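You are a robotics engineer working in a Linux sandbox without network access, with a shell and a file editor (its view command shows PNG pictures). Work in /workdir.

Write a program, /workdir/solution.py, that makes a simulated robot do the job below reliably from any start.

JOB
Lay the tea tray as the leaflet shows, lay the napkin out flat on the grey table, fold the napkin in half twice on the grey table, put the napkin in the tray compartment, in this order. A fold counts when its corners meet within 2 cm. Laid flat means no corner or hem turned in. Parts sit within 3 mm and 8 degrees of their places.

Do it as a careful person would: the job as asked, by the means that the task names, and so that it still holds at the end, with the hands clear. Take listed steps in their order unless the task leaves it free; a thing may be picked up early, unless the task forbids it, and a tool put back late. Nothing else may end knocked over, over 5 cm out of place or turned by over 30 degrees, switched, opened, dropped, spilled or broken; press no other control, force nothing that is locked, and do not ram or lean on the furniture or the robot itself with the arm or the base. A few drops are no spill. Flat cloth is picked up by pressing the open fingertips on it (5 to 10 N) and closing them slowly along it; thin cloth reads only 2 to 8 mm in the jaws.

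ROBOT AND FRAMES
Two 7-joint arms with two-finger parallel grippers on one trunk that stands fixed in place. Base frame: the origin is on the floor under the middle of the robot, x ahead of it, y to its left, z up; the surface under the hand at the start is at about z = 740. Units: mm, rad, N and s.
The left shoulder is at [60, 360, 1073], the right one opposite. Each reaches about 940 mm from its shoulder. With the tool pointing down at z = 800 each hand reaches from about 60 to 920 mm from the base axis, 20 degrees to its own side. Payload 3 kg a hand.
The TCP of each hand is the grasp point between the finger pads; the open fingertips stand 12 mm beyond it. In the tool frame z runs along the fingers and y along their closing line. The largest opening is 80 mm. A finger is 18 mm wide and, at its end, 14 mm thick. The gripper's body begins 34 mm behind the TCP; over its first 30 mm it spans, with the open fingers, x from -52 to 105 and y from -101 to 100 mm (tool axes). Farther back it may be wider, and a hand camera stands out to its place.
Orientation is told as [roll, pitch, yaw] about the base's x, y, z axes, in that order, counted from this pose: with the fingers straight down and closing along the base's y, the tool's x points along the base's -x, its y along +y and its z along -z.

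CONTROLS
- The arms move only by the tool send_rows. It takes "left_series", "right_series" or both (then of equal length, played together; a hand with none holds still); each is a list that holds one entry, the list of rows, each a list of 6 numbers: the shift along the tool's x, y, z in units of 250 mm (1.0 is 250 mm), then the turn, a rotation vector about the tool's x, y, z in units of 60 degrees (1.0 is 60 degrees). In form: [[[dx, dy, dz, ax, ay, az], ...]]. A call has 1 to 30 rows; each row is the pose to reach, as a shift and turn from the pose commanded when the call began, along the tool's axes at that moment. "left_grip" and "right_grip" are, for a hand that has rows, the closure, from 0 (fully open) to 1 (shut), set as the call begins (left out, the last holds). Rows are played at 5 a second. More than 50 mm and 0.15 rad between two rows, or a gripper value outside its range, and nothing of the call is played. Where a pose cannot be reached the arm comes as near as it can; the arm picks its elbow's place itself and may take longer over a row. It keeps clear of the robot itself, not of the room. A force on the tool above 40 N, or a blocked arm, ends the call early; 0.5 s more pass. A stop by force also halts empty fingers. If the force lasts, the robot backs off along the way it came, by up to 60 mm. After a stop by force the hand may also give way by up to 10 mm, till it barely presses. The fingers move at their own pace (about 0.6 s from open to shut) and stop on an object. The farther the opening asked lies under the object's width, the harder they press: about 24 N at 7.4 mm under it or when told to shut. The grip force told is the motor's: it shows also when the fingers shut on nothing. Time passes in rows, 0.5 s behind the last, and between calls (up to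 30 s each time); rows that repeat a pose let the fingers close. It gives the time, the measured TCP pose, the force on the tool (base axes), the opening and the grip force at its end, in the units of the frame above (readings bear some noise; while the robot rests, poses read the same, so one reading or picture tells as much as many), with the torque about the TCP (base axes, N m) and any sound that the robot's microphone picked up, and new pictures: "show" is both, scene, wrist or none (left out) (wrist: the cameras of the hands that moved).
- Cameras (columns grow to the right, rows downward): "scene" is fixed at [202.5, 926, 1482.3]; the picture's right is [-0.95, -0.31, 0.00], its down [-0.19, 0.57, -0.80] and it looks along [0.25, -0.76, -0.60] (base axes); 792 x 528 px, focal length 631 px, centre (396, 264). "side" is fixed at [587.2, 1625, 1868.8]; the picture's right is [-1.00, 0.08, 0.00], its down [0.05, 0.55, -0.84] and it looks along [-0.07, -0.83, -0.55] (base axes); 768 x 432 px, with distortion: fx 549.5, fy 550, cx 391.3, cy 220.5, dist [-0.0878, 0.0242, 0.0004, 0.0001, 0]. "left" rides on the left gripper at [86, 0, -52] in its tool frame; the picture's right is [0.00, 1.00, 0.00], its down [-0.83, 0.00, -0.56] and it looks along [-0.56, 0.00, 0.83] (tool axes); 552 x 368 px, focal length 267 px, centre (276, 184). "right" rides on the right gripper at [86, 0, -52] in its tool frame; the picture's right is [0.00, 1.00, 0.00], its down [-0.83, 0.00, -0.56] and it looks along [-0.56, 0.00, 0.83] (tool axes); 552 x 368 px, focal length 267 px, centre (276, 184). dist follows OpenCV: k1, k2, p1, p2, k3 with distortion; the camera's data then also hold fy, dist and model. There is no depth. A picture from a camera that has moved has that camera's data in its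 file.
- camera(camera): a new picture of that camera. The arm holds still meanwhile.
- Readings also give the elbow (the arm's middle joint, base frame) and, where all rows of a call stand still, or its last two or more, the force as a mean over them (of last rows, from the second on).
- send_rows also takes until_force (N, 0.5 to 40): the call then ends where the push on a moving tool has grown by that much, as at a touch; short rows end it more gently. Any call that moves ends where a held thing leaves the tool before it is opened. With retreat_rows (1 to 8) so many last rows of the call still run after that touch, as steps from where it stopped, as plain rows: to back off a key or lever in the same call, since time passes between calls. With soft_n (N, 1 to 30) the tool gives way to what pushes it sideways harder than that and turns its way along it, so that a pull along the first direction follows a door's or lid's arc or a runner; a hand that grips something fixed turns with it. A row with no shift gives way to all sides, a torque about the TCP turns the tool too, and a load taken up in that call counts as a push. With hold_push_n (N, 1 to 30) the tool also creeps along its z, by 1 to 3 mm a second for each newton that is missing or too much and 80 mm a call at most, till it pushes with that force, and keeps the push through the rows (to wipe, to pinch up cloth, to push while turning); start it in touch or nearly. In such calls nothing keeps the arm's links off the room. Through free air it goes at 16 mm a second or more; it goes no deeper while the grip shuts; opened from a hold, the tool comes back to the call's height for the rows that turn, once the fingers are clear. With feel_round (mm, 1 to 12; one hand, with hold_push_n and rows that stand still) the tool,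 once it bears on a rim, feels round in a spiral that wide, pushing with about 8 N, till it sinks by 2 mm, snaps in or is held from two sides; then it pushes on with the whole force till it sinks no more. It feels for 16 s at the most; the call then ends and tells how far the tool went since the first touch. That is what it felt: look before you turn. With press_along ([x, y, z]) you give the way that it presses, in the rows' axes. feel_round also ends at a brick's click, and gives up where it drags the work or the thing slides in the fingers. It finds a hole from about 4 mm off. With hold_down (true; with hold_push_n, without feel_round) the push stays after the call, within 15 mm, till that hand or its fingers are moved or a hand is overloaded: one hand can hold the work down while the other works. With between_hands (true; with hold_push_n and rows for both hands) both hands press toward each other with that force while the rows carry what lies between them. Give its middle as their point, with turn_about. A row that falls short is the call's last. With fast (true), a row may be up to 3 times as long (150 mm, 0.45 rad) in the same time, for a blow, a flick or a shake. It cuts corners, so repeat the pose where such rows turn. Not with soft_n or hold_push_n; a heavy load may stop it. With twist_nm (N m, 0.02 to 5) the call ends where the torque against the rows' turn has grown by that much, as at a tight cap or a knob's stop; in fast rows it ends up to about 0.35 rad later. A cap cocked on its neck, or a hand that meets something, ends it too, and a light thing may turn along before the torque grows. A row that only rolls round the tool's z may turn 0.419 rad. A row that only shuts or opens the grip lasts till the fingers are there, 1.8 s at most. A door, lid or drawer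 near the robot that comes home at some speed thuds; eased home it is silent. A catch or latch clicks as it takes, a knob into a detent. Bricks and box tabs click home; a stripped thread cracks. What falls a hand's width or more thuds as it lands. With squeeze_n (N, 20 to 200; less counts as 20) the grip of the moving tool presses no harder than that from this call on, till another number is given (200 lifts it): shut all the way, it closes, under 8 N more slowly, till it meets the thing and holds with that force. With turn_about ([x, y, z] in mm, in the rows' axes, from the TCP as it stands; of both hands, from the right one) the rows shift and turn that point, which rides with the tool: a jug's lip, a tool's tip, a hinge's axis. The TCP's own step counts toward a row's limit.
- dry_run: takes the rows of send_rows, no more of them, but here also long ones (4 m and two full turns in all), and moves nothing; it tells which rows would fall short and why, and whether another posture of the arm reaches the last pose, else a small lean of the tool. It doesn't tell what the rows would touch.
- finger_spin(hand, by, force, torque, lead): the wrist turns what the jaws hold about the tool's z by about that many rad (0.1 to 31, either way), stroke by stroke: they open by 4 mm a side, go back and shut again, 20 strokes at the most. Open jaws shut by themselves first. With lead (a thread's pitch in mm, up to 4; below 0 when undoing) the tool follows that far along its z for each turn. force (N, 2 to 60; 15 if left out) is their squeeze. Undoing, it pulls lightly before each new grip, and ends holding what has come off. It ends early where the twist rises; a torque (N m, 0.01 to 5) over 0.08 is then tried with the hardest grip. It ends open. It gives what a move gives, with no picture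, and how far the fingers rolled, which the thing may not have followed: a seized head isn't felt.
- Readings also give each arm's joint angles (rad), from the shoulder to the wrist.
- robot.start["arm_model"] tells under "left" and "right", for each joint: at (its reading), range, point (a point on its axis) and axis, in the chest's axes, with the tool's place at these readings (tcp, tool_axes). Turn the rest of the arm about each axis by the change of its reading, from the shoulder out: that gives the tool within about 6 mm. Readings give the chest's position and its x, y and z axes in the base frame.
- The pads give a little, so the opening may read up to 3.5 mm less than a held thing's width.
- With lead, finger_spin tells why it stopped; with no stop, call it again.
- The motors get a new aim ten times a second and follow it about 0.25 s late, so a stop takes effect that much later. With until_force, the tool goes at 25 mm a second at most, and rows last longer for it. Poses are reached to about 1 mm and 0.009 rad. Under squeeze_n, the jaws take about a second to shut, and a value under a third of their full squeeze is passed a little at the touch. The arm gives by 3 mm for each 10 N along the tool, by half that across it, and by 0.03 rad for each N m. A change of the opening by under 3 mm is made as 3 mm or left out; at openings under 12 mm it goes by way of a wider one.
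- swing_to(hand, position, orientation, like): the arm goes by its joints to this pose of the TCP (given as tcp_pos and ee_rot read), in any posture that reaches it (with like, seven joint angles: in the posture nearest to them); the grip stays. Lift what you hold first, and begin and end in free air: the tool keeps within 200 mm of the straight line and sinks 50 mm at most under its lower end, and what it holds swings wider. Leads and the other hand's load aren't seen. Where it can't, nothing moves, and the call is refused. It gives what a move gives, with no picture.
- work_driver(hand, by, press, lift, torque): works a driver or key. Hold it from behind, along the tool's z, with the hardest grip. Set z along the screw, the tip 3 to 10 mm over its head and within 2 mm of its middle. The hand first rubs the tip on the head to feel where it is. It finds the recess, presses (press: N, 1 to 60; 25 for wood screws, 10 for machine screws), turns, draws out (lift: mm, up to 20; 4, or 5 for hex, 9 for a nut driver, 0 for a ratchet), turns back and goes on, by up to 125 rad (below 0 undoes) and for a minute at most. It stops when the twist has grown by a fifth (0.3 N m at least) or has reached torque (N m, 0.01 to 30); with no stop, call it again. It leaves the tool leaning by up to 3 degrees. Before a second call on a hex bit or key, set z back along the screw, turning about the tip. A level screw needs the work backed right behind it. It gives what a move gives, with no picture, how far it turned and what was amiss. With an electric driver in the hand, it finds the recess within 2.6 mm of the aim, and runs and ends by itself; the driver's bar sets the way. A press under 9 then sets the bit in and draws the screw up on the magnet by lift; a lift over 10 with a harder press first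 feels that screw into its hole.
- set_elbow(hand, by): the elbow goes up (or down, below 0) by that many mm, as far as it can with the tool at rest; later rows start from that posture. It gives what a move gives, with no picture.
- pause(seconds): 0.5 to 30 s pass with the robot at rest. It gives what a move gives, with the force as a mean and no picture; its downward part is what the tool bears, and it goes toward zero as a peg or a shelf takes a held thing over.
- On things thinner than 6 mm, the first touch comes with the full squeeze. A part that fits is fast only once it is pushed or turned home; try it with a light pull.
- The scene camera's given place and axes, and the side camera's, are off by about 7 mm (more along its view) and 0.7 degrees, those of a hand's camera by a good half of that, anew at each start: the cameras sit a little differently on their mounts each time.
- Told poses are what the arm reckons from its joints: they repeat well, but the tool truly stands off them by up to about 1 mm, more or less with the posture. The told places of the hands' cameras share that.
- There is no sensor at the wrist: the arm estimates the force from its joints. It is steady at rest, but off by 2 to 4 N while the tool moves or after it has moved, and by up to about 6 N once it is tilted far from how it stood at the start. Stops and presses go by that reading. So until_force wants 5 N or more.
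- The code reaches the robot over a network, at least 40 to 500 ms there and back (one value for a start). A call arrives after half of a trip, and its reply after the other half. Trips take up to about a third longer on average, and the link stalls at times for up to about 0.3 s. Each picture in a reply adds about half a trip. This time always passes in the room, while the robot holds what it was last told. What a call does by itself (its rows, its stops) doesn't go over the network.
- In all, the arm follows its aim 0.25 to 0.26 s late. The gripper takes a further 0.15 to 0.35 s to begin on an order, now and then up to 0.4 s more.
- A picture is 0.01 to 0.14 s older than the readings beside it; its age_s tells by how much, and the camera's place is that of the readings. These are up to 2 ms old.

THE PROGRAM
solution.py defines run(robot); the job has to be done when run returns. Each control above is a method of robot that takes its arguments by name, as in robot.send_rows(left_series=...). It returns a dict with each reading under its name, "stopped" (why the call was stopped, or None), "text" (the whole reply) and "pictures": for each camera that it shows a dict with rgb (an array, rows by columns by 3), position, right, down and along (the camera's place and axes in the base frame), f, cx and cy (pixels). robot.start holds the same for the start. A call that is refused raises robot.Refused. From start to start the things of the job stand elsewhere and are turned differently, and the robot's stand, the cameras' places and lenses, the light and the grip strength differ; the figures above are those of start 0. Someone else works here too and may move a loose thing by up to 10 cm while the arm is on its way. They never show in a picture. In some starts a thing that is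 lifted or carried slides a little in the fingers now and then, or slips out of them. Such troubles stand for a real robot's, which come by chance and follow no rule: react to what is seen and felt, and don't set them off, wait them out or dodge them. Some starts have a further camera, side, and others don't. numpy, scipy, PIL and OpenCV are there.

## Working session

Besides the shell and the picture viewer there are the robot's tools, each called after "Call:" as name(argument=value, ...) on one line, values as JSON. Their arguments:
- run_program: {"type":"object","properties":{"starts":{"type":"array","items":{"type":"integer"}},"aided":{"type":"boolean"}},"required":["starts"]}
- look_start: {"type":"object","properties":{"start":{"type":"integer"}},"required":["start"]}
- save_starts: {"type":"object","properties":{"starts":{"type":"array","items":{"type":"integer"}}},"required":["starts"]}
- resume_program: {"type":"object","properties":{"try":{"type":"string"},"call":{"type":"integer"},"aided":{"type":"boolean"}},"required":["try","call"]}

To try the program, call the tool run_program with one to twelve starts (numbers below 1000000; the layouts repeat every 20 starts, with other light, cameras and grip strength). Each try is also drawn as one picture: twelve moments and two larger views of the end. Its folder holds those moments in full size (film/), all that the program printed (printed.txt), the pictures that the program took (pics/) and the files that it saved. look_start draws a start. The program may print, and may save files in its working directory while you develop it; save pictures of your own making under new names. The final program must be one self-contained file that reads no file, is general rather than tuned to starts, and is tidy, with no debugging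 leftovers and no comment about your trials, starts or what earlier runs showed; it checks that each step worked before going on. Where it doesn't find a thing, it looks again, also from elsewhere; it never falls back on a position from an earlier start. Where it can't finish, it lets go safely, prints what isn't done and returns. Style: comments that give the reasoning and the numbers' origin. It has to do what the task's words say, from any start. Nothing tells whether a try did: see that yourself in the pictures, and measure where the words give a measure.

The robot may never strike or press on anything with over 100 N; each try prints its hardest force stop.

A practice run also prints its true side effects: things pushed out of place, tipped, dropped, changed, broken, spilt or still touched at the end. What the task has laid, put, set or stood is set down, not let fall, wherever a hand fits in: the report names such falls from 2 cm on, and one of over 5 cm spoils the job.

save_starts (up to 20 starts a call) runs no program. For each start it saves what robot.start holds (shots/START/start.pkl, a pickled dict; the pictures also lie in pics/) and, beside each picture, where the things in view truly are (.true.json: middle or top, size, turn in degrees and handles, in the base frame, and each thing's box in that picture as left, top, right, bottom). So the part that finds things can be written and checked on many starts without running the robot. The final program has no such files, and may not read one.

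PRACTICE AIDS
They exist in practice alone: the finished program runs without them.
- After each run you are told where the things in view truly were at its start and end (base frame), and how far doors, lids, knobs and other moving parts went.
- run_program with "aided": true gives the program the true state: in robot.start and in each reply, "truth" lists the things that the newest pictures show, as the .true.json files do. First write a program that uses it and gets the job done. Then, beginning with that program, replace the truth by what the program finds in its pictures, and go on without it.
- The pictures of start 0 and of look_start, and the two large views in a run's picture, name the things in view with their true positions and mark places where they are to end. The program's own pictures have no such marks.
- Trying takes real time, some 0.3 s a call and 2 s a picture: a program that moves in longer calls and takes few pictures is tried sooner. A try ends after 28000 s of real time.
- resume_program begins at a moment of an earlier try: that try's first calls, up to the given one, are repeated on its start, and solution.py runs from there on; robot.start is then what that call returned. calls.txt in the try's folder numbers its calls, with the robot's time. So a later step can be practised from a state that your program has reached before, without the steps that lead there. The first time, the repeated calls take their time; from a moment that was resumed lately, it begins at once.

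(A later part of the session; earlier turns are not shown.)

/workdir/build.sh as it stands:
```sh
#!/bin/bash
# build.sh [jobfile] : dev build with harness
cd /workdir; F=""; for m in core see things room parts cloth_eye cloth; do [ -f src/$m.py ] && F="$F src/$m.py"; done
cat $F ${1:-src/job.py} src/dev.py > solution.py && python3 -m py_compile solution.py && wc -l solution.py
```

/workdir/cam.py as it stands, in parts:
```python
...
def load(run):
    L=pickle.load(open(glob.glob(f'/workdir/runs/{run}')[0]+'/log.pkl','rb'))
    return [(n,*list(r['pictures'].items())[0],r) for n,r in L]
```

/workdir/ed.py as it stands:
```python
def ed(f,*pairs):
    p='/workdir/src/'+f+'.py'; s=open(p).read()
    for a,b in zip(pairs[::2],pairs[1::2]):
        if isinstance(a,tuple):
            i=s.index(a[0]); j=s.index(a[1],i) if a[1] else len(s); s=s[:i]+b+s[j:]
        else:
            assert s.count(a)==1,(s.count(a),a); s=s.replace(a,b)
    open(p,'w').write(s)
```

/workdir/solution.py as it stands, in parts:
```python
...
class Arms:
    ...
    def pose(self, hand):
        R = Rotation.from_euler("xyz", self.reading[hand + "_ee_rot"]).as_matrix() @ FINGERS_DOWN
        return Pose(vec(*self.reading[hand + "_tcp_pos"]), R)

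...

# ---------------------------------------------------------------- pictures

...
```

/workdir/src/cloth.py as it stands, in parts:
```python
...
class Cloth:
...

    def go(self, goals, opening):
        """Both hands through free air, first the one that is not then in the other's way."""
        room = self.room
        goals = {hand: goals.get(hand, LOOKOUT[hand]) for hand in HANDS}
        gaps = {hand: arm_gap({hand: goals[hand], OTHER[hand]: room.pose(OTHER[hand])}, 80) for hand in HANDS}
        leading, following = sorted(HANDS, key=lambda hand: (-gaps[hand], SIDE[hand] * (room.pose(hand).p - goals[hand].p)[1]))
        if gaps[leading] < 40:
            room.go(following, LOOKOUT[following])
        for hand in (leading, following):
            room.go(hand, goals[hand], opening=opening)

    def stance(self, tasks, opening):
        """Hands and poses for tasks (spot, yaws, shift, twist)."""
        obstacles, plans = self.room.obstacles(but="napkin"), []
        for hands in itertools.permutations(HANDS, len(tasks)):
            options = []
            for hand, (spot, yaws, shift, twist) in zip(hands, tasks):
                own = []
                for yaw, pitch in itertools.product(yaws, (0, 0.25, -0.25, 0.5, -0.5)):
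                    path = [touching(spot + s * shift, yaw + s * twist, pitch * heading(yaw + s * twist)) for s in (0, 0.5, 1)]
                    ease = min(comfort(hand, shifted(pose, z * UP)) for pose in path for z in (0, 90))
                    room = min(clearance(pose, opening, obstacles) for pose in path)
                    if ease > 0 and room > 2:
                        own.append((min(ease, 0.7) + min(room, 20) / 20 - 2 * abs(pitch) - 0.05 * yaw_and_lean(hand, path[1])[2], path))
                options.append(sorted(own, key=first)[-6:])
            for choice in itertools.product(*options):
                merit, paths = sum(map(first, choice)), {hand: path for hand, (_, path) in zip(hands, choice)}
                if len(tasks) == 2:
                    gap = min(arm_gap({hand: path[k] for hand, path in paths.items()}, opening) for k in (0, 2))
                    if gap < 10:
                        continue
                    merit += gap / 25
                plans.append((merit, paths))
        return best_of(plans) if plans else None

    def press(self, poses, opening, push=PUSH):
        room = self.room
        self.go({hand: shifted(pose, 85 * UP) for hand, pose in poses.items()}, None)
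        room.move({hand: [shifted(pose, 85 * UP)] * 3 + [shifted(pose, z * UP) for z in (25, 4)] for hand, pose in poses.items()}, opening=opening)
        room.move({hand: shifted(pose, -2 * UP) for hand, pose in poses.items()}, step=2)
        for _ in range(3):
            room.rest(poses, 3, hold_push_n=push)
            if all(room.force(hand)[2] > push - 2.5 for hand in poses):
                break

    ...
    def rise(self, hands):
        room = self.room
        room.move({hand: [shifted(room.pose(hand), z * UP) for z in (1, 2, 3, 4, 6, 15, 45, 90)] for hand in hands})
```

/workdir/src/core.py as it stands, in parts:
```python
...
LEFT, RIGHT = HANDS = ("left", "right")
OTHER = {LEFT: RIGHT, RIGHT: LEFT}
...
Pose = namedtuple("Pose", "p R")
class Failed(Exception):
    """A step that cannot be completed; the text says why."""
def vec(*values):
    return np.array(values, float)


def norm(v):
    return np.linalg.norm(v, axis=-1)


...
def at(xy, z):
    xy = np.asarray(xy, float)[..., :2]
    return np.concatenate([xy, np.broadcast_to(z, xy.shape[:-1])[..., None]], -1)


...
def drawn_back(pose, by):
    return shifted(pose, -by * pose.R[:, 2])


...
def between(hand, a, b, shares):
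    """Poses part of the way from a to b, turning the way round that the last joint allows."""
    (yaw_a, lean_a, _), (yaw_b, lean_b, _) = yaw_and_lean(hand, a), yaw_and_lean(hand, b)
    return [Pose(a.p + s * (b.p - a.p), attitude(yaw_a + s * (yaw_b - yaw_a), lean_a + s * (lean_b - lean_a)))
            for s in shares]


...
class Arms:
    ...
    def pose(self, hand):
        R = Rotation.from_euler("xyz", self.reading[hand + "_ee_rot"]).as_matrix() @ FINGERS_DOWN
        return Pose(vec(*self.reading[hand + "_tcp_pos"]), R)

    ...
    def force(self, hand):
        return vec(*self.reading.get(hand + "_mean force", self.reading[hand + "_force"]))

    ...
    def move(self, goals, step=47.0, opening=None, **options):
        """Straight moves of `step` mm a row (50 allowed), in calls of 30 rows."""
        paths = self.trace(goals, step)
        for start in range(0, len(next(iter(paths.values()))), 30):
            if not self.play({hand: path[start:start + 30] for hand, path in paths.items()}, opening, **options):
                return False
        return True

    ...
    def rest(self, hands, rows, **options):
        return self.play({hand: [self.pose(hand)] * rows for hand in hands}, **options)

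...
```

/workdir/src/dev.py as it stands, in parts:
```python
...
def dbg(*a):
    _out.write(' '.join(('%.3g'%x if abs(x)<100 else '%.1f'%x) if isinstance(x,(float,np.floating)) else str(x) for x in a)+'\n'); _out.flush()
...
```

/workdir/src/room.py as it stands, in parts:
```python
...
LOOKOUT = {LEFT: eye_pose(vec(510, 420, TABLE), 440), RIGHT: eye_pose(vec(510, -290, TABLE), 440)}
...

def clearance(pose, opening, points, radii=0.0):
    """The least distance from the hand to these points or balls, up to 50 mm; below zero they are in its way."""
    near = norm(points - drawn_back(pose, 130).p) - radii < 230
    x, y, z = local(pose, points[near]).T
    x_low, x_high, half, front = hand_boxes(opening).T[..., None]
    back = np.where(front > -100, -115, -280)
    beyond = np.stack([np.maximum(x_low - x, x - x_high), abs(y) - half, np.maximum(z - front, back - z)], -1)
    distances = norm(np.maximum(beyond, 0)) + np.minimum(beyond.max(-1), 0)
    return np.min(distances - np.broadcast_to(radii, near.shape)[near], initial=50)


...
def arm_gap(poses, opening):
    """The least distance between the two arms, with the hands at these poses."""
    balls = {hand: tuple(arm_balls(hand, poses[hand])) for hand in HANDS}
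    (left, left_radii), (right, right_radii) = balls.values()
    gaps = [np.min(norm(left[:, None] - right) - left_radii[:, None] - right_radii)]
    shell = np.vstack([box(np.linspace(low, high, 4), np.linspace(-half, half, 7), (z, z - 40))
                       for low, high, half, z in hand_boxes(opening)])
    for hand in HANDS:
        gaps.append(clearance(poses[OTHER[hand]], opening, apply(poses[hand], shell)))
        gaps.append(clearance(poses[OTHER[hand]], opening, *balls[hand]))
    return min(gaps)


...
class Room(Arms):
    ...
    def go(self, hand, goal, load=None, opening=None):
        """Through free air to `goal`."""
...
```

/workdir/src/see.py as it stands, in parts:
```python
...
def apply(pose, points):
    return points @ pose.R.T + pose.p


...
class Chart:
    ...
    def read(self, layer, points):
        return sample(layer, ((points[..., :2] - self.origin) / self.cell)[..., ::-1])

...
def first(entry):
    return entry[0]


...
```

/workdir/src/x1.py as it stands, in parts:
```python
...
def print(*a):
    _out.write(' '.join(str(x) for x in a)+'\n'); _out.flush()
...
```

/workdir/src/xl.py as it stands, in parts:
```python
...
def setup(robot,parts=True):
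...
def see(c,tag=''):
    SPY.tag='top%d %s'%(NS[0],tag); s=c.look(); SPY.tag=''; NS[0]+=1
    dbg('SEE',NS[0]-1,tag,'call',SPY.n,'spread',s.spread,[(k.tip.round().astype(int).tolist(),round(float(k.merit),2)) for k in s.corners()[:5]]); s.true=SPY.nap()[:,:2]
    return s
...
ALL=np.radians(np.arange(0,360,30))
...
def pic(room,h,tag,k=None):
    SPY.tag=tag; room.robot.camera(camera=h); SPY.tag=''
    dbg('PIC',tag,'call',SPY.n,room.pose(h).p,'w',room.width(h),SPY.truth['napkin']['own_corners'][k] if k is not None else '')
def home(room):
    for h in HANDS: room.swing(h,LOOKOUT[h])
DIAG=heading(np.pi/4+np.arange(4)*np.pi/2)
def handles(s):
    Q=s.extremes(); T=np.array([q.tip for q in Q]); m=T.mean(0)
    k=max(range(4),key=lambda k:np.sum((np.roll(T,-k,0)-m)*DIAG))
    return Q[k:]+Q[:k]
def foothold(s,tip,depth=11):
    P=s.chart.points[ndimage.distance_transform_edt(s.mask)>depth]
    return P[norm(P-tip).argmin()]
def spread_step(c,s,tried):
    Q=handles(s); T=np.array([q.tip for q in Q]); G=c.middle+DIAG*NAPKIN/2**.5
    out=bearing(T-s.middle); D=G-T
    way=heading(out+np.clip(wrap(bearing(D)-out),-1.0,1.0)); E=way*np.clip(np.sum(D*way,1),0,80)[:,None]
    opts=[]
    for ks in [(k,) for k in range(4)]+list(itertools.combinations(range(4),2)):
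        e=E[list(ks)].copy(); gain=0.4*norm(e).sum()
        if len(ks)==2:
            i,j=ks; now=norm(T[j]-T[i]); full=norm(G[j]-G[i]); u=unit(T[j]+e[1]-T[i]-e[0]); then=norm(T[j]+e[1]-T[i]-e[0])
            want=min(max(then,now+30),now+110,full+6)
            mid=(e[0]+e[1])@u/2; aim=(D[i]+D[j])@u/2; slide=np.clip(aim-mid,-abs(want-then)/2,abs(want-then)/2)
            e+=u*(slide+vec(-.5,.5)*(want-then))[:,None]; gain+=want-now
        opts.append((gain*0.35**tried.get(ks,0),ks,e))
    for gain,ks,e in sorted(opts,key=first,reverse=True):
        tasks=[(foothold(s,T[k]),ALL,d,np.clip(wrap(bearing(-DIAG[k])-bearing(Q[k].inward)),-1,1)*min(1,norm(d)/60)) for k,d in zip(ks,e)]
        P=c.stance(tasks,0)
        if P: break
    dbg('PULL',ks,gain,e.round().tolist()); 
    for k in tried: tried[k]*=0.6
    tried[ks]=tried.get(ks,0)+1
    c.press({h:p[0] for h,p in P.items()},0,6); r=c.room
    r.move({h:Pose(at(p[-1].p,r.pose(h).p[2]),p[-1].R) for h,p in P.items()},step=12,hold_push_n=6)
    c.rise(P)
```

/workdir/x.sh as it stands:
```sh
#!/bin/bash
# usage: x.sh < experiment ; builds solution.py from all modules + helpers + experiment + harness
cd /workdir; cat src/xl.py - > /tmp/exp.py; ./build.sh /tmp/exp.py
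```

```bash
cd /workdir; for r in 021 022; do awk '/^def run\(robot\)/{c++} c==1' runs/${r}_start3/solution.py | sed '/dev harness/,$d' | cut -c1-260; grep -n "def fold" -A32 runs/${r}_start3/solution.py | head -40 | cut -c1-220; done; grep -E "^  #" runs/022_start3/out.txt | sed "s/'like': \[[^]]*\]//" | cut -c1-200 | head -30
python3 - <<E
import json,numpy as np
T=json.load(open('truth.json'))
for i in range(20):
    t=T[str(i)]['napkin']; c=np.array(t['own_corners']); m=np.array(t['centre'])
    print(i,m.round(),(c-m)[:,:2].round().astype(int).tolist(),c[:,2].round().astype(int).tolist(),t['lies_open'])
E
```

```text
def run(robot):
    a=Arms(robot)
    look(a,LEFT); SPY.nap()
    ym=103
    G={LEFT:Pose(vec(326,ym,757),attitude(0,(-0.0,0))),RIGHT:Pose(vec(586,ym-4,757),attitude(np.pi,(0,0)))}
    a.move({h:shifted(g,UP*120) for h,g in G.items()})
    pinch(a,G,44)
    SPY.nap()
    a.shift(HANDS,vec(0,0,80),step=20); look(a,LEFT,'half');SPY.nap()
    a.shift(HANDS,vec(0,0,90),step=20); look(a,LEFT,'up');SPY.nap()
    a.shift(HANDS,vec(0,110,0),step=20); a.rest(HANDS,3); look(a,LEFT,'up');look(a,'scene');SPY.nap()
    P={h:a.pose(h) for h in HANDS}
    a.move({h:[shifted(P[h],vec(0,-50,-35)),shifted(P[h],vec(0,-190,-166))] for h in HANDS},step=20); look(a,LEFT,'laid');SPY.nap()
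    a.rest(HANDS,2,opening=40)
    a.shift(HANDS,vec(0,0,60))
    a.move({RIGHT:Pose(vec(450,-300,980),attitude(1.5)),LEFT:Pose(vec(450,200,950),attitude(0))})
    top(a,(450,100))

def run(robot):
    a=Arms(robot)
    def GG(sp,lean,z=757): return {h:Pose(vec(455,85+SIDE[h]*sp/2,z),attitude(-SIDE[h]*np.pi/2,(0,SIDE[h]*lean))) for h in HANDS}
    a.move(GG(260,0,880))
    best=None
    for lean in (0,0.1,0.2,0.3):
        r=a.robot.dry_run(**a.series({h:[GG(sp,lean,760)[h] for sp in range(220,50,-10)] for h in HANDS})); dbg(lean,r['text'])
    for lean in (0,0.1,0.15,0.2,0.25):
        if dry(a,GG(124,lean)): break
    G=GG(124,lean)
    pinch(a,G,44)
    SPY.nap()
    a.shift(HANDS,vec(0,0,170),step=30); look(a,LEFT,'up');SPY.nap()
    a.shift(HANDS,vec(110,0,0),step=20); look(a,RIGHT,'up');look(a,'scene');SPY.nap()
    P={h:a.pose(h) for h in HANDS}
    a.move({h:[shifted(P[h],vec(-50,0,-35)),shifted(P[h],vec(-190,0,-163))] for h in HANDS},step=20); look(a,LEFT,'laid');SPY.nap()
    a.rest(HANDS,2,opening=40)
    a.shift(HANDS,vec(0,0,60))
    a.move({RIGHT:Pose(vec(450,-300,980),attitude(1.5)),LEFT:Pose(vec(450,200,950),attitude(-1))})
    top(a,(450,100),d=260)

  #1 send_rows   L[454.0,215.7,880.5][-0.0,-0.0,-1.57] w79.8 F[-0.9,1.3,1.2] R[454.0,-44.4,881.6][0.0,-0.0,1.57] w39.5 F[-0.3,-0.5,-0.4] t122.4   rt4 
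  #2 dry_run    {'every row is in reach': ''} rt5 
  #3 dry_run    {'every row is in reach': ''} rt5 
  #4 dry_run    {'every row is in reach': ''} rt5 
  #5 dry_run    {'every row is in reach': ''} rt6 
  #6 dry_run    {'every row is in reach': ''} rt6 
  #7 send_rows {'left_grip': 0.44999999999999996, 'right_grip': 0.44999999999999996}  L[456.2,147.5,757.1][0.0,0.0,-1.57] w43.7 F[-0.1,-0.4,1.3] R[454.9,22.9,757.3][0.0,-0.0,1.57] w43.7 F[-0.4,-1.5,1.
  #8 send_rows   L[455.2,146.4,754.0][0.0,0.0,-1.57] w44.1 F[-0.8,1.6,6.0] R[454.6,23.5,753.9][-0.0,0.0,1.57] w43.7 F[0.5,-2.0,5.2] t126.4   rt15 
  #9 send_rows {'hold_push_n': 8}  L[455.0,146.2,754.0][0.0,0.0,-1.57] w43.7 F[-0.76,2.28,7.63] R[454.8,23.8,753.8][-0.0,0.0,1.57] w43.7 F[0.06,-2.49,7.49] t127.7   rt18 
  #10 camera {'camera': 'left'}    rt19 
  #11 camera {'camera': 'right'}    rt20 
  #12 send_rows {'left_grip': 1.0, 'right_grip': 1.0, 'hold_push_n': 8}  L[454.8,145.9,754.1][0.0,0.0,-1.57] w2.7 F[-0.89,2.91,7.03] R[455.4,24.1,753.8][-0.0,-0.0,1.56] w2.3 F[0.56,-0.85,8.55] t131.1 
  #13 camera {'camera': 'left'}    rt34 
  #14 camera {'camera': 'right'}    rt36 
  #15 send_rows   L[454.7,146.6,921.4][-0.0,-0.0,-1.57] w2.7 F[-1.0,0.0,1.3] R[455.3,24.4,920.0][0.0,0.0,1.57] w2.3 F[0.4,0.0,0.9] t134.2   rt51 
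  #16 camera {'camera': 'left'}    rt52 
  #17 send_rows   L[565.4,147.2,921.2][-0.0,-0.0,-1.57] w2.7 F[-1.0,-0.5,1.2] R[565.3,24.0,920.2][0.0,0.0,1.57] w2.3 F[-0.4,1.1,-0.8] t136.4   rt61 
  #18 camera {'camera': 'right'}    rt62 
  #19 camera {'camera': 'scene'}    rt64 
  #20 send_rows   L[375.5,147.1,759.1][-0.0,-0.0,-1.57] w2.7 F[-0.4,0.2,3.5] R[375.5,24.9,756.7][0.0,0.0,1.57] w2.3 F[0.3,0.5,1.2] t140.2   rt81 
  #21 camera {'camera': 'left'}    rt82 
  #22 send_rows {'left_grip': 0.5, 'right_grip': 0.5}  L[375.1,147.8,758.3][-0.0,-0.0,-1.57] w39.5 F[-1.82,1.18,2.9] R[375.4,25.1,756.8][0.0,0.0,1.57] w40.3 F[0.5,-0.47,0.7] t141.9   rt88 
  #23 send_rows   L[375.7,148.1,818.2][-0.0,-0.0,-1.57] w39.5 F[1.0,-0.4,0.6] R[376.2,24.5,816.3][0.0,0.0,1.57] w40.3 F[0.4,-1.3,-0.3] t142.9   rt92 
  #24 send_rows   L[449.7,199.2,950.7][0.01,0.0,-1.0] w39.5 F[-2.1,0.6,1.0] R[447.8,-299.8,980.5][-0.0,-0.0,1.5] w40.3 F[0.1,-0.6,0.1] t145.3   rt93 
  #25 send_rows {'left_grip': 0.0}  L[490.8,99.1,908.7][-0.0,0.6,-0.0] w79.4 F[-0.5,0.7,0.2] t147.9   rt97 
  #26 camera {'camera': 'left'}    rt97 
0 [588.  83. 757.] [[-88, -3], [-37, 93], [51, 74], [32, -135]] [741, 741, 741, 741] 0.27
1 [556. -19. 758.] [[-92, -23], [-77, 81], [24, 78], [15, -110]] [741, 741, 741, 762] 0.27
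2 [503.  99. 762.] [[-86, -9], [-42, 70], [37, 66], [36, -121]] [741, 741, 741, 741] 0.25
3 [467. 115. 760.] [[-84, -17], [-43, 79], [32, 78], [38, -113]] [741, 741, 741, 741] 0.25
4 [508.  66. 761.] [[-94, -24], [-55, 75], [16, 59], [33, -113]] [741, 741, 743, 741] 0.28
5 [473.  58. 758.] [[-87, -23], [-45, 74], [39, 67], [38, -121]] [741, 741, 741, 741] 0.25
6 [560.  68. 760.] [[-92, -19], [-47, 75], [42, 64], [23, -120]] [741, 741, 741, 741] 0.27
7 [521.  92. 763.] [[-99, -18], [-50, 73], [25, 55], [48, -107]] [741, 741, 742, 745] 0.24
8 [468.  31. 763.] [[-75, -28], [-37, 72], [27, 86], [50, -122]] [741, 742, 742, 743] 0.25
9 [533.  80. 761.] [[-90, -19], [-64, 83], [13, 69], [22, -114]] [741, 741, 742, 749] 0.26
10 [432.  -5. 760.] [[-81, -30], [-81, 66], [18, 72], [60, -120]] [741, 741, 741, 771] 0.25
11 [575. 106. 763.] [[-81, -16], [-22, 62], [68, 54], [45, -128]] [741, 742, 741, 741] 0.25
12 [521. 111. 762.] [[-80, -25], [-45, 74], [47, 63], [31, -106]] [741, 741, 746, 757] 0.23
13 [526. -53. 757.] [[-87, -13], [-40, 85], [52, 75], [10, -116]] [741, 741, 747, 741] 0.26
14 [465. 148. 761.] [[-89, -9], [-72, 94], [19, 66], [27, -133]] [741, 741, 741, 741] 0.28
15 [566.  38. 761.] [[-87, -19], [-47, 83], [25, 72], [29, -136]] [741, 741, 741, 766] 0.28
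16 [521. 157. 758.] [[-79, -24], [-42, 78], [67, 56], [48, -111]] [741, 741, 741, 741] 0.23
17 [511.  36. 759.] [[-86, -14], [-44, 78], [60, 74], [36, -129]] [741, 741, 741, 741] 0.25
18 [519. 101. 761.] [[-92, -3], [-56, 96], [25, 64], [76, -130]] [741, 741, 741, 741] 0.28
19 [580.  80. 761.] [[-91, -4], [-40, 85], [62, 53], [-1, -112]] [741, 741, 775, 741] 0.27
```

```bash
cd /workdir; python3 - <<'E'
from ed import ed
ed('cloth',('    def go(self, goals, opening):','    def stance'),'''    def go(self, goals, opening):
        """Both hands through free air, in the order that keeps the arms farthest apart; one may have to step aside first."""
        room = self.room
        goals = {hand: goals.get(hand, LOOKOUT[hand]) for hand in HANDS}

        def crowding(legs):
            poses, total = {hand: room.pose(hand) for hand in HANDS}, 0
            for hand, goal in legs:
                for poses[hand] in between(hand, poses[hand], goal, (0.2, 0.4, 0.6, 0.8)):
                    total += 10 + max(100 - arm_gap(poses, 80), 0) ** 2
                poses[hand] = goal
            return total

        plans = [[*aside, (hand, goals[hand]), (other, goals[other])]
                 for hand, other in OTHER.items() for aside in ([], [(other, LOOKOUT[other])])]
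        for hand, goal in min(plans, key=crowding):
            room.go(hand, goal, opening=opening)

''',
'if ease > 0 and room > 2:','if ease > 0 and room > 6:',
'''                    if gap < 10:
                        continue
                    merit += gap / 25''','''                    if gap < 35:
                        continue
                    merit += min(gap, 70) / 35''',
'''        for _ in range(3):
            room.rest(poses, 3, hold_push_n=push)''','''        if max(room.force(hand)[2] for hand in poses) > 14:  # 2 mm into the table make 6 N
            raise Failed("something is in the way of the hand")
        for _ in range(3):
            room.rest(poses, 3, hold_push_n=push)''')
ed('room','''to 50 mm; below zero they are in its way."""
    near = norm(points - drawn_back(pose, 130).p) - radii < 230''','''to `enough`; below zero they are in its way."""
    near = norm(points - drawn_back(pose, 130).p) - radii < 180 + enough''',
'def clearance(pose, opening, points, radii=0.0):','def clearance(pose, opening, points, radii=0.0, enough=50):',
'initial=50)','initial=enough)',
'apply(poses[hand], shell)))','apply(poses[hand], shell), enough=100))','*balls[hand]))','*balls[hand], enough=100))')
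s=open('src/xl.py').read()
s=s.replace("want=min(max(then,now+30),now+110,full+6)","want=min(max(then,now+30),now+110,full+(4 if full<400 else -12))")
s=s[:s.index("    c.press({h:p[0] for h,p in P.items()},0,6); r=c.room")]+'''    slide(c,P)
def slide(c,P,back=False):
    r=c.room
    try:
        c.press({h:p[0] for h,p in P.items()},0,6)
        r.move({h:Pose(at(p[-1].p,r.pose(h).p[2]),p[-1].R) for h,p in P.items()},step=12,hold_push_n=6)
        if back:
            r.rest(P,3); pic(r,LEFT,'over',1); r.robot.camera(camera='scene')
            r.move({h:Pose(at(p[0].p,r.pose(h).p[2]),p[0].R) for h,p in P.items()},step=6,hold_push_n=6)
    except Failed as e: dbg('FAILED',e)
    c.rise(P)
def scrape(c,s,inset=55,back=True):
    Q=handles(s); front=c.room.table.p[0]-345
    S=[Q[k].tip+vec(inset,-25*np.sign(DIAG[k][1])) for k in (1,2)]
    P=c.stance([(foothold(s,p),ALL,vec(front+10-p[0],0),0) for p in S],0)
    dbg('SCRAPE',S,bool(P))
    if P: slide(c,P,back)
'''
open('src/xl.py','w').write(s)
E
./x.sh <<'E'
def run(robot):
    room,c=setup(robot); home(room); tried={}
    s=see(c)
    for i in range(6):
        spread_step(c,s,tried); s=see(c)
    scrape(c,s); s=see(c,'scr')
    for i in range(2):
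        spread_step(c,s,tried); s=see(c)
E
```

```text
1614 solution.py
```

Call:
run_program(starts=[2,4,13,14,17,18], aided=true)

```text
start 2: the program ran to its end; ended at 9 s after 6 calls; force stops 0; side effects: none; picture: runs/029_start2/film.png
truly, at the start (base frame, mm): tea tray middle [515.0, -254.0, 752.0], turned 79.0 degrees; clay teapot middle [615.0, 443.0, 779.0], turned 145.0 degrees; tea infuser middle [436.0, 505.0, 773.0], turned -90.0 degrees; teapot lid middle [485.0, 409.0, 763.0], turned -137.0 degrees; cup saucer middle [383.0, 351.0, 756.0], turned -161.0 degrees; tea cup middle [361.0, 426.0, 769.0], turned -144.0 degrees; napkin middle [503.0, 99.0, 762.0], its own corners [[417.0, 90.0, 741.0], [461.0, 169.0, 741.0], [540.0, 165.0, 741.0], [539.0, -22.0, 741.0]], 25% lying open; grey table top [635.0, 58.0, 740.0], turned 90.0 degrees; tray compartment top [569.0, -265.0, 748.0], turned 79.0 degrees; leaflet middle [841.0, 131.0, 873.0], turned -86.0 degrees; white parts board middle [483.0, 425.0, 744.0], turned -76.0 degrees
truly, at the end (base frame, mm): tea tray middle [515.0, -254.0, 752.0], turned 79.0 degrees; clay teapot middle [615.0, 443.0, 779.0], turned 145.0 degrees; tea infuser middle [436.0, 505.0, 773.0], turned -90.0 degrees; teapot lid middle [485.0, 409.0, 763.0], turned -137.0 degrees; cup saucer middle [383.0, 351.0, 756.0], turned -161.0 degrees; tea cup middle [361.0, 426.0, 769.0], turned -144.0 degrees; napkin middle [503.0, 99.0, 762.0], its own corners [[417.0, 90.0, 741.0], [461.0, 169.0, 741.0], [540.0, 165.0, 741.0], [539.0, -22.0, 741.0]], 25% lying open; grey table top [635.0, 58.0, 740.0], turned 90.0 degrees; tray compartment top [569.0, -265.0, 748.0], turned 79.0 degrees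; leaflet middle [841.0, 131.0, 873.0], turned -86.0 degrees; white parts board middle [483.0, 425.0, 744.0], turned -76.0 degrees
    slide(c,P)
    ~~~~~^^^^^
TypeError: 'numpy.float64' object is not callable

start 4: the program ran to its end; ended at 10 s after 6 calls; force stops 0; side effects: none; picture: runs/029_start4/film.png
truly, at the start (base frame, mm): tea tray middle [487.0, -267.0, 752.0], turned -155.0 degrees; clay teapot middle [574.0, 445.0, 779.0], turned -70.0 degrees; tea infuser middle [434.0, 510.0, 773.0], turned -89.0 degrees; teapot lid middle [435.0, 426.0, 763.0], turned -89.0 degrees; cup saucer middle [319.0, 388.0, 756.0], turned 29.0 degrees; tea cup middle [351.0, 514.0, 769.0], turned -89.0 degrees; napkin middle [508.0, 66.0, 761.0], its own corners [[414.0, 42.0, 741.0], [453.0, 141.0, 741.0], [524.0, 125.0, 743.0], [541.0, -47.0, 741.0]], 28% lying open; grey table top [585.0, 58.0, 740.0], turned 90.0 degrees; tray compartment top [464.0, -217.0, 748.0], turned -155.0 degrees; leaflet middle [809.0, 93.0, 873.0], turned -90.0 degrees
truly, at the end (base frame, mm): tea tray middle [487.0, -267.0, 752.0], turned -155.0 degrees; clay teapot middle [574.0, 445.0, 779.0], turned -70.0 degrees; tea infuser middle [434.0, 510.0, 773.0], turned -89.0 degrees; teapot lid middle [435.0, 426.0, 763.0], turned -89.0 degrees; cup saucer middle [319.0, 388.0, 756.0], turned 29.0 degrees; tea cup middle [351.0, 514.0, 769.0], turned -89.0 degrees; napkin middle [508.0, 66.0, 761.0], its own corners [[414.0, 42.0, 741.0], [453.0, 141.0, 741.0], [524.0, 125.0, 743.0], [541.0, -47.0, 741.0]], 28% lying open; grey table top [585.0, 58.0, 740.0], turned 90.0 degrees; tray compartment top [464.0, -217.0, 748.0], turned -155.0 degrees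; leaflet middle [809.0, 93.0, 873.0], turned -90.0 degrees; white parts board middle [449.0, 469.0, 744.0], turned -89.0 degrees
    slide(c,P)
    ~~~~~^^^^^
TypeError: 'numpy.float64' object is not callable

start 13: the program ran to its end; ended at 9 s after 6 calls; force stops 0; side effects: none; picture: runs/029_start13/film.png
truly, at the start (base frame, mm): tea tray middle [512.0, -479.0, 752.0], turned 5.0 degrees; clay teapot middle [593.0, 273.0, 776.0], turned 35.0 degrees; tea infuser middle [342.0, 188.0, 773.0], turned 162.0 degrees; teapot lid middle [436.0, 341.0, 761.0], turned -153.0 degrees; cup saucer middle [319.0, 268.0, 756.0], turned -97.0 degrees; tea cup middle [321.0, 371.0, 763.0], turned -172.0 degrees; napkin middle [526.0, -53.0, 757.0], its own corners [[439.0, -66.0, 741.0], [486.0, 32.0, 741.0], [578.0, 22.0, 747.0], [536.0, -169.0, 741.0]], 26% lying open; grey table top [585.0, -92.0, 740.0], turned 90.0 degrees; tray compartment top [516.0, -534.0, 748.0], turned 5.0 degrees; leaflet middle [770.0, -33.0, 873.0], turned -93.0 degrees; white parts board middle [435.0, 242.0, 744.0], turned -95.0 degrees
truly, at the end (base frame, mm): tea tray middle [512.0, -479.0, 752.0], turned 5.0 degrees; clay teapot middle [593.0, 273.0, 776.0], turned 35.0 degrees; tea infuser middle [342.0, 188.0, 773.0], turned 162.0 degrees; teapot lid middle [436.0, 341.0, 761.0], turned -153.0 degrees; cup saucer middle [319.0, 268.0, 756.0], turned -97.0 degrees; tea cup middle [321.0, 371.0, 763.0], turned -172.0 degrees; napkin middle [526.0, -53.0, 757.0], its own corners [[439.0, -66.0, 741.0], [486.0, 32.0, 741.0], [578.0, 22.0, 747.0], [536.0, -169.0, 741.0]], 26% lying open; grey table top [585.0, -92.0, 740.0], turned 90.0 degrees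; tray compartment top [516.0, -534.0, 748.0], turned 5.0 degrees; leaflet middle [770.0, -33.0, 873.0], turned -93.0 degrees; white parts board middle [435.0, 242.0, 744.0], turned -95.0 degrees
    slide(c,P)
    ~~~~~^^^^^
TypeError: 'numpy.float64' object is not callable

start 14: the program ran to its end; ended at 8 s after 6 calls; force stops 0; side effects: none; picture: runs/029_start14/film.png
truly, at the start (base frame, mm): tea tray middle [461.0, -254.0, 752.0], turned -140.0 degrees; clay teapot middle [557.0, 378.0, 776.0], turned 45.0 degrees; tea infuser middle [435.0, 451.0, 773.0], turned -4.0 degrees; teapot lid middle [304.0, 462.0, 763.0], turned -14.0 degrees; cup saucer middle [357.0, 383.0, 756.0], turned 85.0 degrees; tea cup middle [306.0, 591.0, 762.0], turned 98.0 degrees; napkin middle [465.0, 148.0, 761.0], its own corners [[376.0, 139.0, 741.0], [393.0, 242.0, 741.0], [484.0, 214.0, 741.0], [492.0, 15.0, 741.0]], 28% lying open; grey table top [585.0, 108.0, 740.0], turned 90.0 degrees; tray compartment top [426.0, -212.0, 748.0], turned -140.0 degrees; leaflet middle [822.0, 89.0, 873.0], turned -90.0 degrees; white parts board middle [437.0, 476.0, 744.0], turned -86.0 degrees
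truly, at the end (base frame, mm): tea tray middle [461.0, -254.0, 752.0], turned -140.0 degrees; clay teapot middle [557.0, 378.0, 776.0], turned 45.0 degrees; tea infuser middle [435.0, 451.0, 773.0], turned -4.0 degrees; teapot lid middle [304.0, 462.0, 763.0], turned -14.0 degrees; cup saucer middle [357.0, 383.0, 756.0], turned 85.0 degrees; tea cup middle [306.0, 591.0, 762.0], turned 98.0 degrees; napkin middle [465.0, 148.0, 761.0], its own corners [[376.0, 139.0, 741.0], [393.0, 242.0, 741.0], [484.0, 214.0, 741.0], [492.0, 15.0, 741.0]], 28% lying open; grey table top [585.0, 108.0, 740.0], turned 90.0 degrees; tray compartment top [426.0, -212.0, 748.0], turned -140.0 degrees; leaflet middle [822.0, 89.0, 873.0], turned -90.0 degrees; white parts board middle [437.0, 476.0, 744.0], turned -86.0 degrees
    slide(c,P)
    ~~~~~^^^^^
TypeError: 'numpy.float64' object is not callable

start 17: the program ran to its end; ended at 10 s after 6 calls; force stops 0; side effects: none; picture: runs/029_start17/film.png
truly, at the start (base frame, mm): tea tray middle [471.0, -337.0, 752.0], turned -73.0 degrees; clay teapot middle [577.0, 449.0, 779.0], turned 123.0 degrees; tea infuser middle [450.0, 445.0, 773.0], turned 44.0 degrees; teapot lid middle [533.0, 282.0, 763.0], turned 82.0 degrees; cup saucer middle [298.0, 273.0, 748.0], turned 162.0 degrees; tea cup middle [340.0, 421.0, 769.0], turned -66.0 degrees; napkin middle [511.0, 36.0, 759.0], its own corners [[425.0, 22.0, 741.0], [467.0, 114.0, 741.0], [571.0, 110.0, 741.0], [547.0, -93.0, 741.0]], 25% lying open; grey table top [585.0, 8.0, 740.0], turned 90.0 degrees; tray compartment top [419.0, -353.0, 748.0], turned -73.0 degrees; leaflet middle [752.0, 77.0, 873.0], turned -86.0 degrees; white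 parts board middle [470.0, 365.0, 744.0], turned -86.0 degrees
truly, at the end (base frame, mm): tea tray middle [471.0, -337.0, 752.0], turned -73.0 degrees; clay teapot middle [577.0, 449.0, 779.0], turned 123.0 degrees; tea infuser middle [450.0, 445.0, 773.0], turned 44.0 degrees; teapot lid middle [533.0, 282.0, 763.0], turned 82.0 degrees; cup saucer middle [298.0, 273.0, 748.0], turned 162.0 degrees; tea cup middle [340.0, 421.0, 769.0], turned -66.0 degrees; napkin middle [511.0, 36.0, 759.0], its own corners [[425.0, 22.0, 741.0], [467.0, 114.0, 741.0], [571.0, 110.0, 741.0], [547.0, -93.0, 741.0]], 25% lying open; grey table top [585.0, 8.0, 740.0], turned 90.0 degrees; tray compartment top [419.0, -353.0, 748.0], turned -73.0 degrees; leaflet middle [752.0, 77.0, 873.0], turned -86.0 degrees; white parts board middle [470.0, 365.0, 744.0], turned -86.0 degrees
    slide(c,P)
    ~~~~~^^^^^
TypeError: 'numpy.float64' object is not callable

start 18: the program ran to its end; ended at 8 s after 6 calls; force stops 0; side effects: none; picture: runs/029_start18/film.png
truly, at the start (base frame, mm): tea tray middle [530.0, -303.0, 752.0], turned 163.0 degrees; clay teapot middle [626.0, 449.0, 779.0], turned -149.0 degrees; tea infuser middle [468.0, 487.0, 773.0], turned -1.0 degrees; teapot lid middle [492.0, 337.0, 763.0], turned 88.0 degrees; cup saucer middle [415.0, 356.0, 756.0], turned -87.0 degrees; tea cup middle [337.0, 418.0, 763.0], turned -44.0 degrees; napkin middle [519.0, 101.0, 761.0], its own corners [[427.0, 98.0, 741.0], [463.0, 197.0, 741.0], [544.0, 165.0, 741.0], [595.0, -29.0, 741.0]], 28% lying open; grey table top [635.0, 58.0, 740.0], turned 90.0 degrees; tray compartment top [546.0, -250.0, 748.0], turned 163.0 degrees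; leaflet middle [842.0, 113.0, 873.0], turned -84.0 degrees; white parts board middle [510.0, 406.0, 744.0], turned -87.0 degrees
truly, at the end (base frame, mm): tea tray middle [530.0, -303.0, 752.0], turned 163.0 degrees; clay teapot middle [626.0, 449.0, 779.0], turned -149.0 degrees; tea infuser middle [468.0, 487.0, 773.0], turned -1.0 degrees; teapot lid middle [492.0, 337.0, 763.0], turned 88.0 degrees; cup saucer middle [415.0, 356.0, 756.0], turned -87.0 degrees; tea cup middle [337.0, 418.0, 763.0], turned -44.0 degrees; napkin middle [519.0, 101.0, 761.0], its own corners [[427.0, 98.0, 741.0], [463.0, 197.0, 741.0], [544.0, 165.0, 741.0], [595.0, -29.0, 741.0]], 28% lying open; grey table top [635.0, 58.0, 740.0], turned 90.0 degrees; tray compartment top [546.0, -250.0, 748.0], turned 163.0 degrees; white parts board middle [510.0, 406.0, 744.0], turned -87.0 degrees; leaflet middle [842.0, 113.0, 873.0], turned -84.0 degrees
    slide(c,P)
    ~~~~~^^^^^
TypeError: 'numpy.float64' object is not callable
```

```bash
cd /workdir; sed -i 's/    slide(c,P)$/    tow(c,P)/; s/^def slide(c,P/def tow(c,P/; s/if P: slide(c,P,back)/if P: tow(c,P,back)/' src/xl.py
cat > mock.py <<'E'
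# mock.py RUN_N : smoke test of solution.py with an ideal fake robot that replays the logged pictures
import sys,os,pickle,numpy as np,time
from scipy.spatial.transform import Rotation as Ro
run,n=sys.argv[1].split('_'); L=pickle.load(open(f'/workdir/runs/{run}_start{n}/log.pkl','rb'))
skip=int(sys.argv[2]) if len(sys.argv)>2 else 0
L=[l for l in L if int(l[0].split()[0][1:])>=skip]
os.makedirs('/tmp/m_start'+n,exist_ok=True); os.chdir('/tmp/m_start'+n)
D=np.diag([-1.,1,-1])
class R:
    class Refused(Exception): pass
    def __init__(s):
        s.st=dict(L[0][1]['state']); s.st={k:v for k,v in s.st.items() if 'reach' not in k}; s.st['stopped']=None; s.start=dict(s.st,truth=L[0][1]['truth']); s.i={}; s.n=0
    def out(s):
        s.n+=1
        if s.n>1500: raise SystemExit('too many calls')
        return dict(s.st,text='')
    def camera(s,camera):
        P=[r for _,r in L if camera in r['pictures']] or [L[0][1]]; k=s.i[camera]=s.i.get(camera,-1)+1; r=P[min(k,len(P)-1)]
        return dict(pictures={camera:list(r['pictures'].values())[0]},truth=r['truth'],stopped=None)
    def swing_to(s,hand,position,orientation,like=None):
        s.st[hand+'_tcp_pos']=position; s.st[hand+'_ee_rot']=orientation; return s.out()
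    def pause(s,seconds): return s.out()
    def send_rows(s,**k):
        for h in('left','right'):
            if h+'_series' in k:
                rows=np.array(k[h+'_series'][0]); assert 1<=len(rows)<=30,len(rows)
                assert np.linalg.norm(np.diff(np.vstack([np.zeros(6),rows])[:,:3],axis=0),axis=1).max()*250<=50*(3 if k.get('fast') else 1)
                M=Ro.from_euler('xyz',s.st[h+'_ee_rot']).as_matrix()@D
                s.st[h+'_tcp_pos']=(s.st[h+'_tcp_pos']+M@rows[-1,:3]*250).tolist()
                s.st[h+'_ee_rot']=Ro.from_matrix(M@Ro.from_rotvec(rows[-1,3:]*np.pi/3).as_matrix()@D).as_euler('xyz').tolist()
                if h+'_grip' in k: s.st[h+'_width']=max(80*(1-k[h+'_grip']),2)
                s.st[h+'_force']=[0,0,k.get('hold_push_n',0)]
        return s.out()
g={}; exec(compile(open('/workdir/solution.py').read(),'/workdir/solution.py','exec'),g); t=time.time(); r=R(); g['run'](r)
o=open('out.txt').read() if os.path.exists('out.txt') else ''; print('calls',r.n,'time %.0f'%(time.time()-t),o[o.index('Traceback'):][-900:] if 'Traceback' in o else 'ok')
E
./x.sh <<'E'
def run(robot):
    room,c=setup(robot); home(room); tried={}
    s=see(c)
    for i in range(6):
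        spread_step(c,s,tried); s=see(c)
    scrape(c,s); s=see(c,'scr')
    for i in range(2):
        spread_step(c,s,tried); s=see(c)
E
python3 mock.py 028_2; grep -E "PULL|SCRAPE|FAILED" /tmp/m_start2/out.txt; python3 mock.py 028_14;  grep -E "PULL|SCRAPE|FAILED" /tmp/m_start14/out.txt
```

```text
1614 solution.py
calls 122 time 15 ok
PULL (1, 3) 174.0 [[-68.0, 42.0], [56.0, -8.0]]
PULL (0, 3) 118.6 [[65.0, 46.0], [39.0, -26.0]]
PULL (0, 2) 168.3 [[59.0, 46.0], [-7.0, -44.0]]
PULL (1, 3) 108.9 [[-29.0, 22.0], [64.0, -42.0]]
PULL (1, 2) 80.5 [[-3.0, 8.0], [-5.0, -49.0]]
PULL (0, 1) 34.5 [[23.0, -3.0], [-2.0, 3.0]]
SCRAPE [array([385. , 230.6]), array([371.7, -28.9])] True
PULL (1, 2) 12.3 [[-22.0, -1.0], [2.0, -12.0]]
PULL (1, 3) 9.26 [[-18.0, -7.0], [-3.0, 4.0]]
calls 123 time 13 ok
PULL (1, 3) 174.0 [[-66.0, 45.0], [53.0, -11.0]]
PULL (0, 1) 107.4 [[24.0, 76.0], [-39.0, 36.0]]
PULL (0, 2) 163.4 [[56.0, 57.0], [-29.0, -14.0]]
PULL (1, 2) 143.7 [[-7.0, 70.0], [-35.0, -29.0]]
PULL (0, 2) 57.3 [[17.0, -11.0], [-66.0, -26.0]]
PULL (1, 3) 61.7 [[-2.0, -6.0], [62.0, -5.0]]
SCRAPE [array([341.9, 289. ]), array([327.6,  22.2])] True
PULL (3,) 1.66 [[3.0, -2.0]]
PULL (0, 3) 0.654 [[-0.0, -3.0], [3.0, -2.0]]
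```

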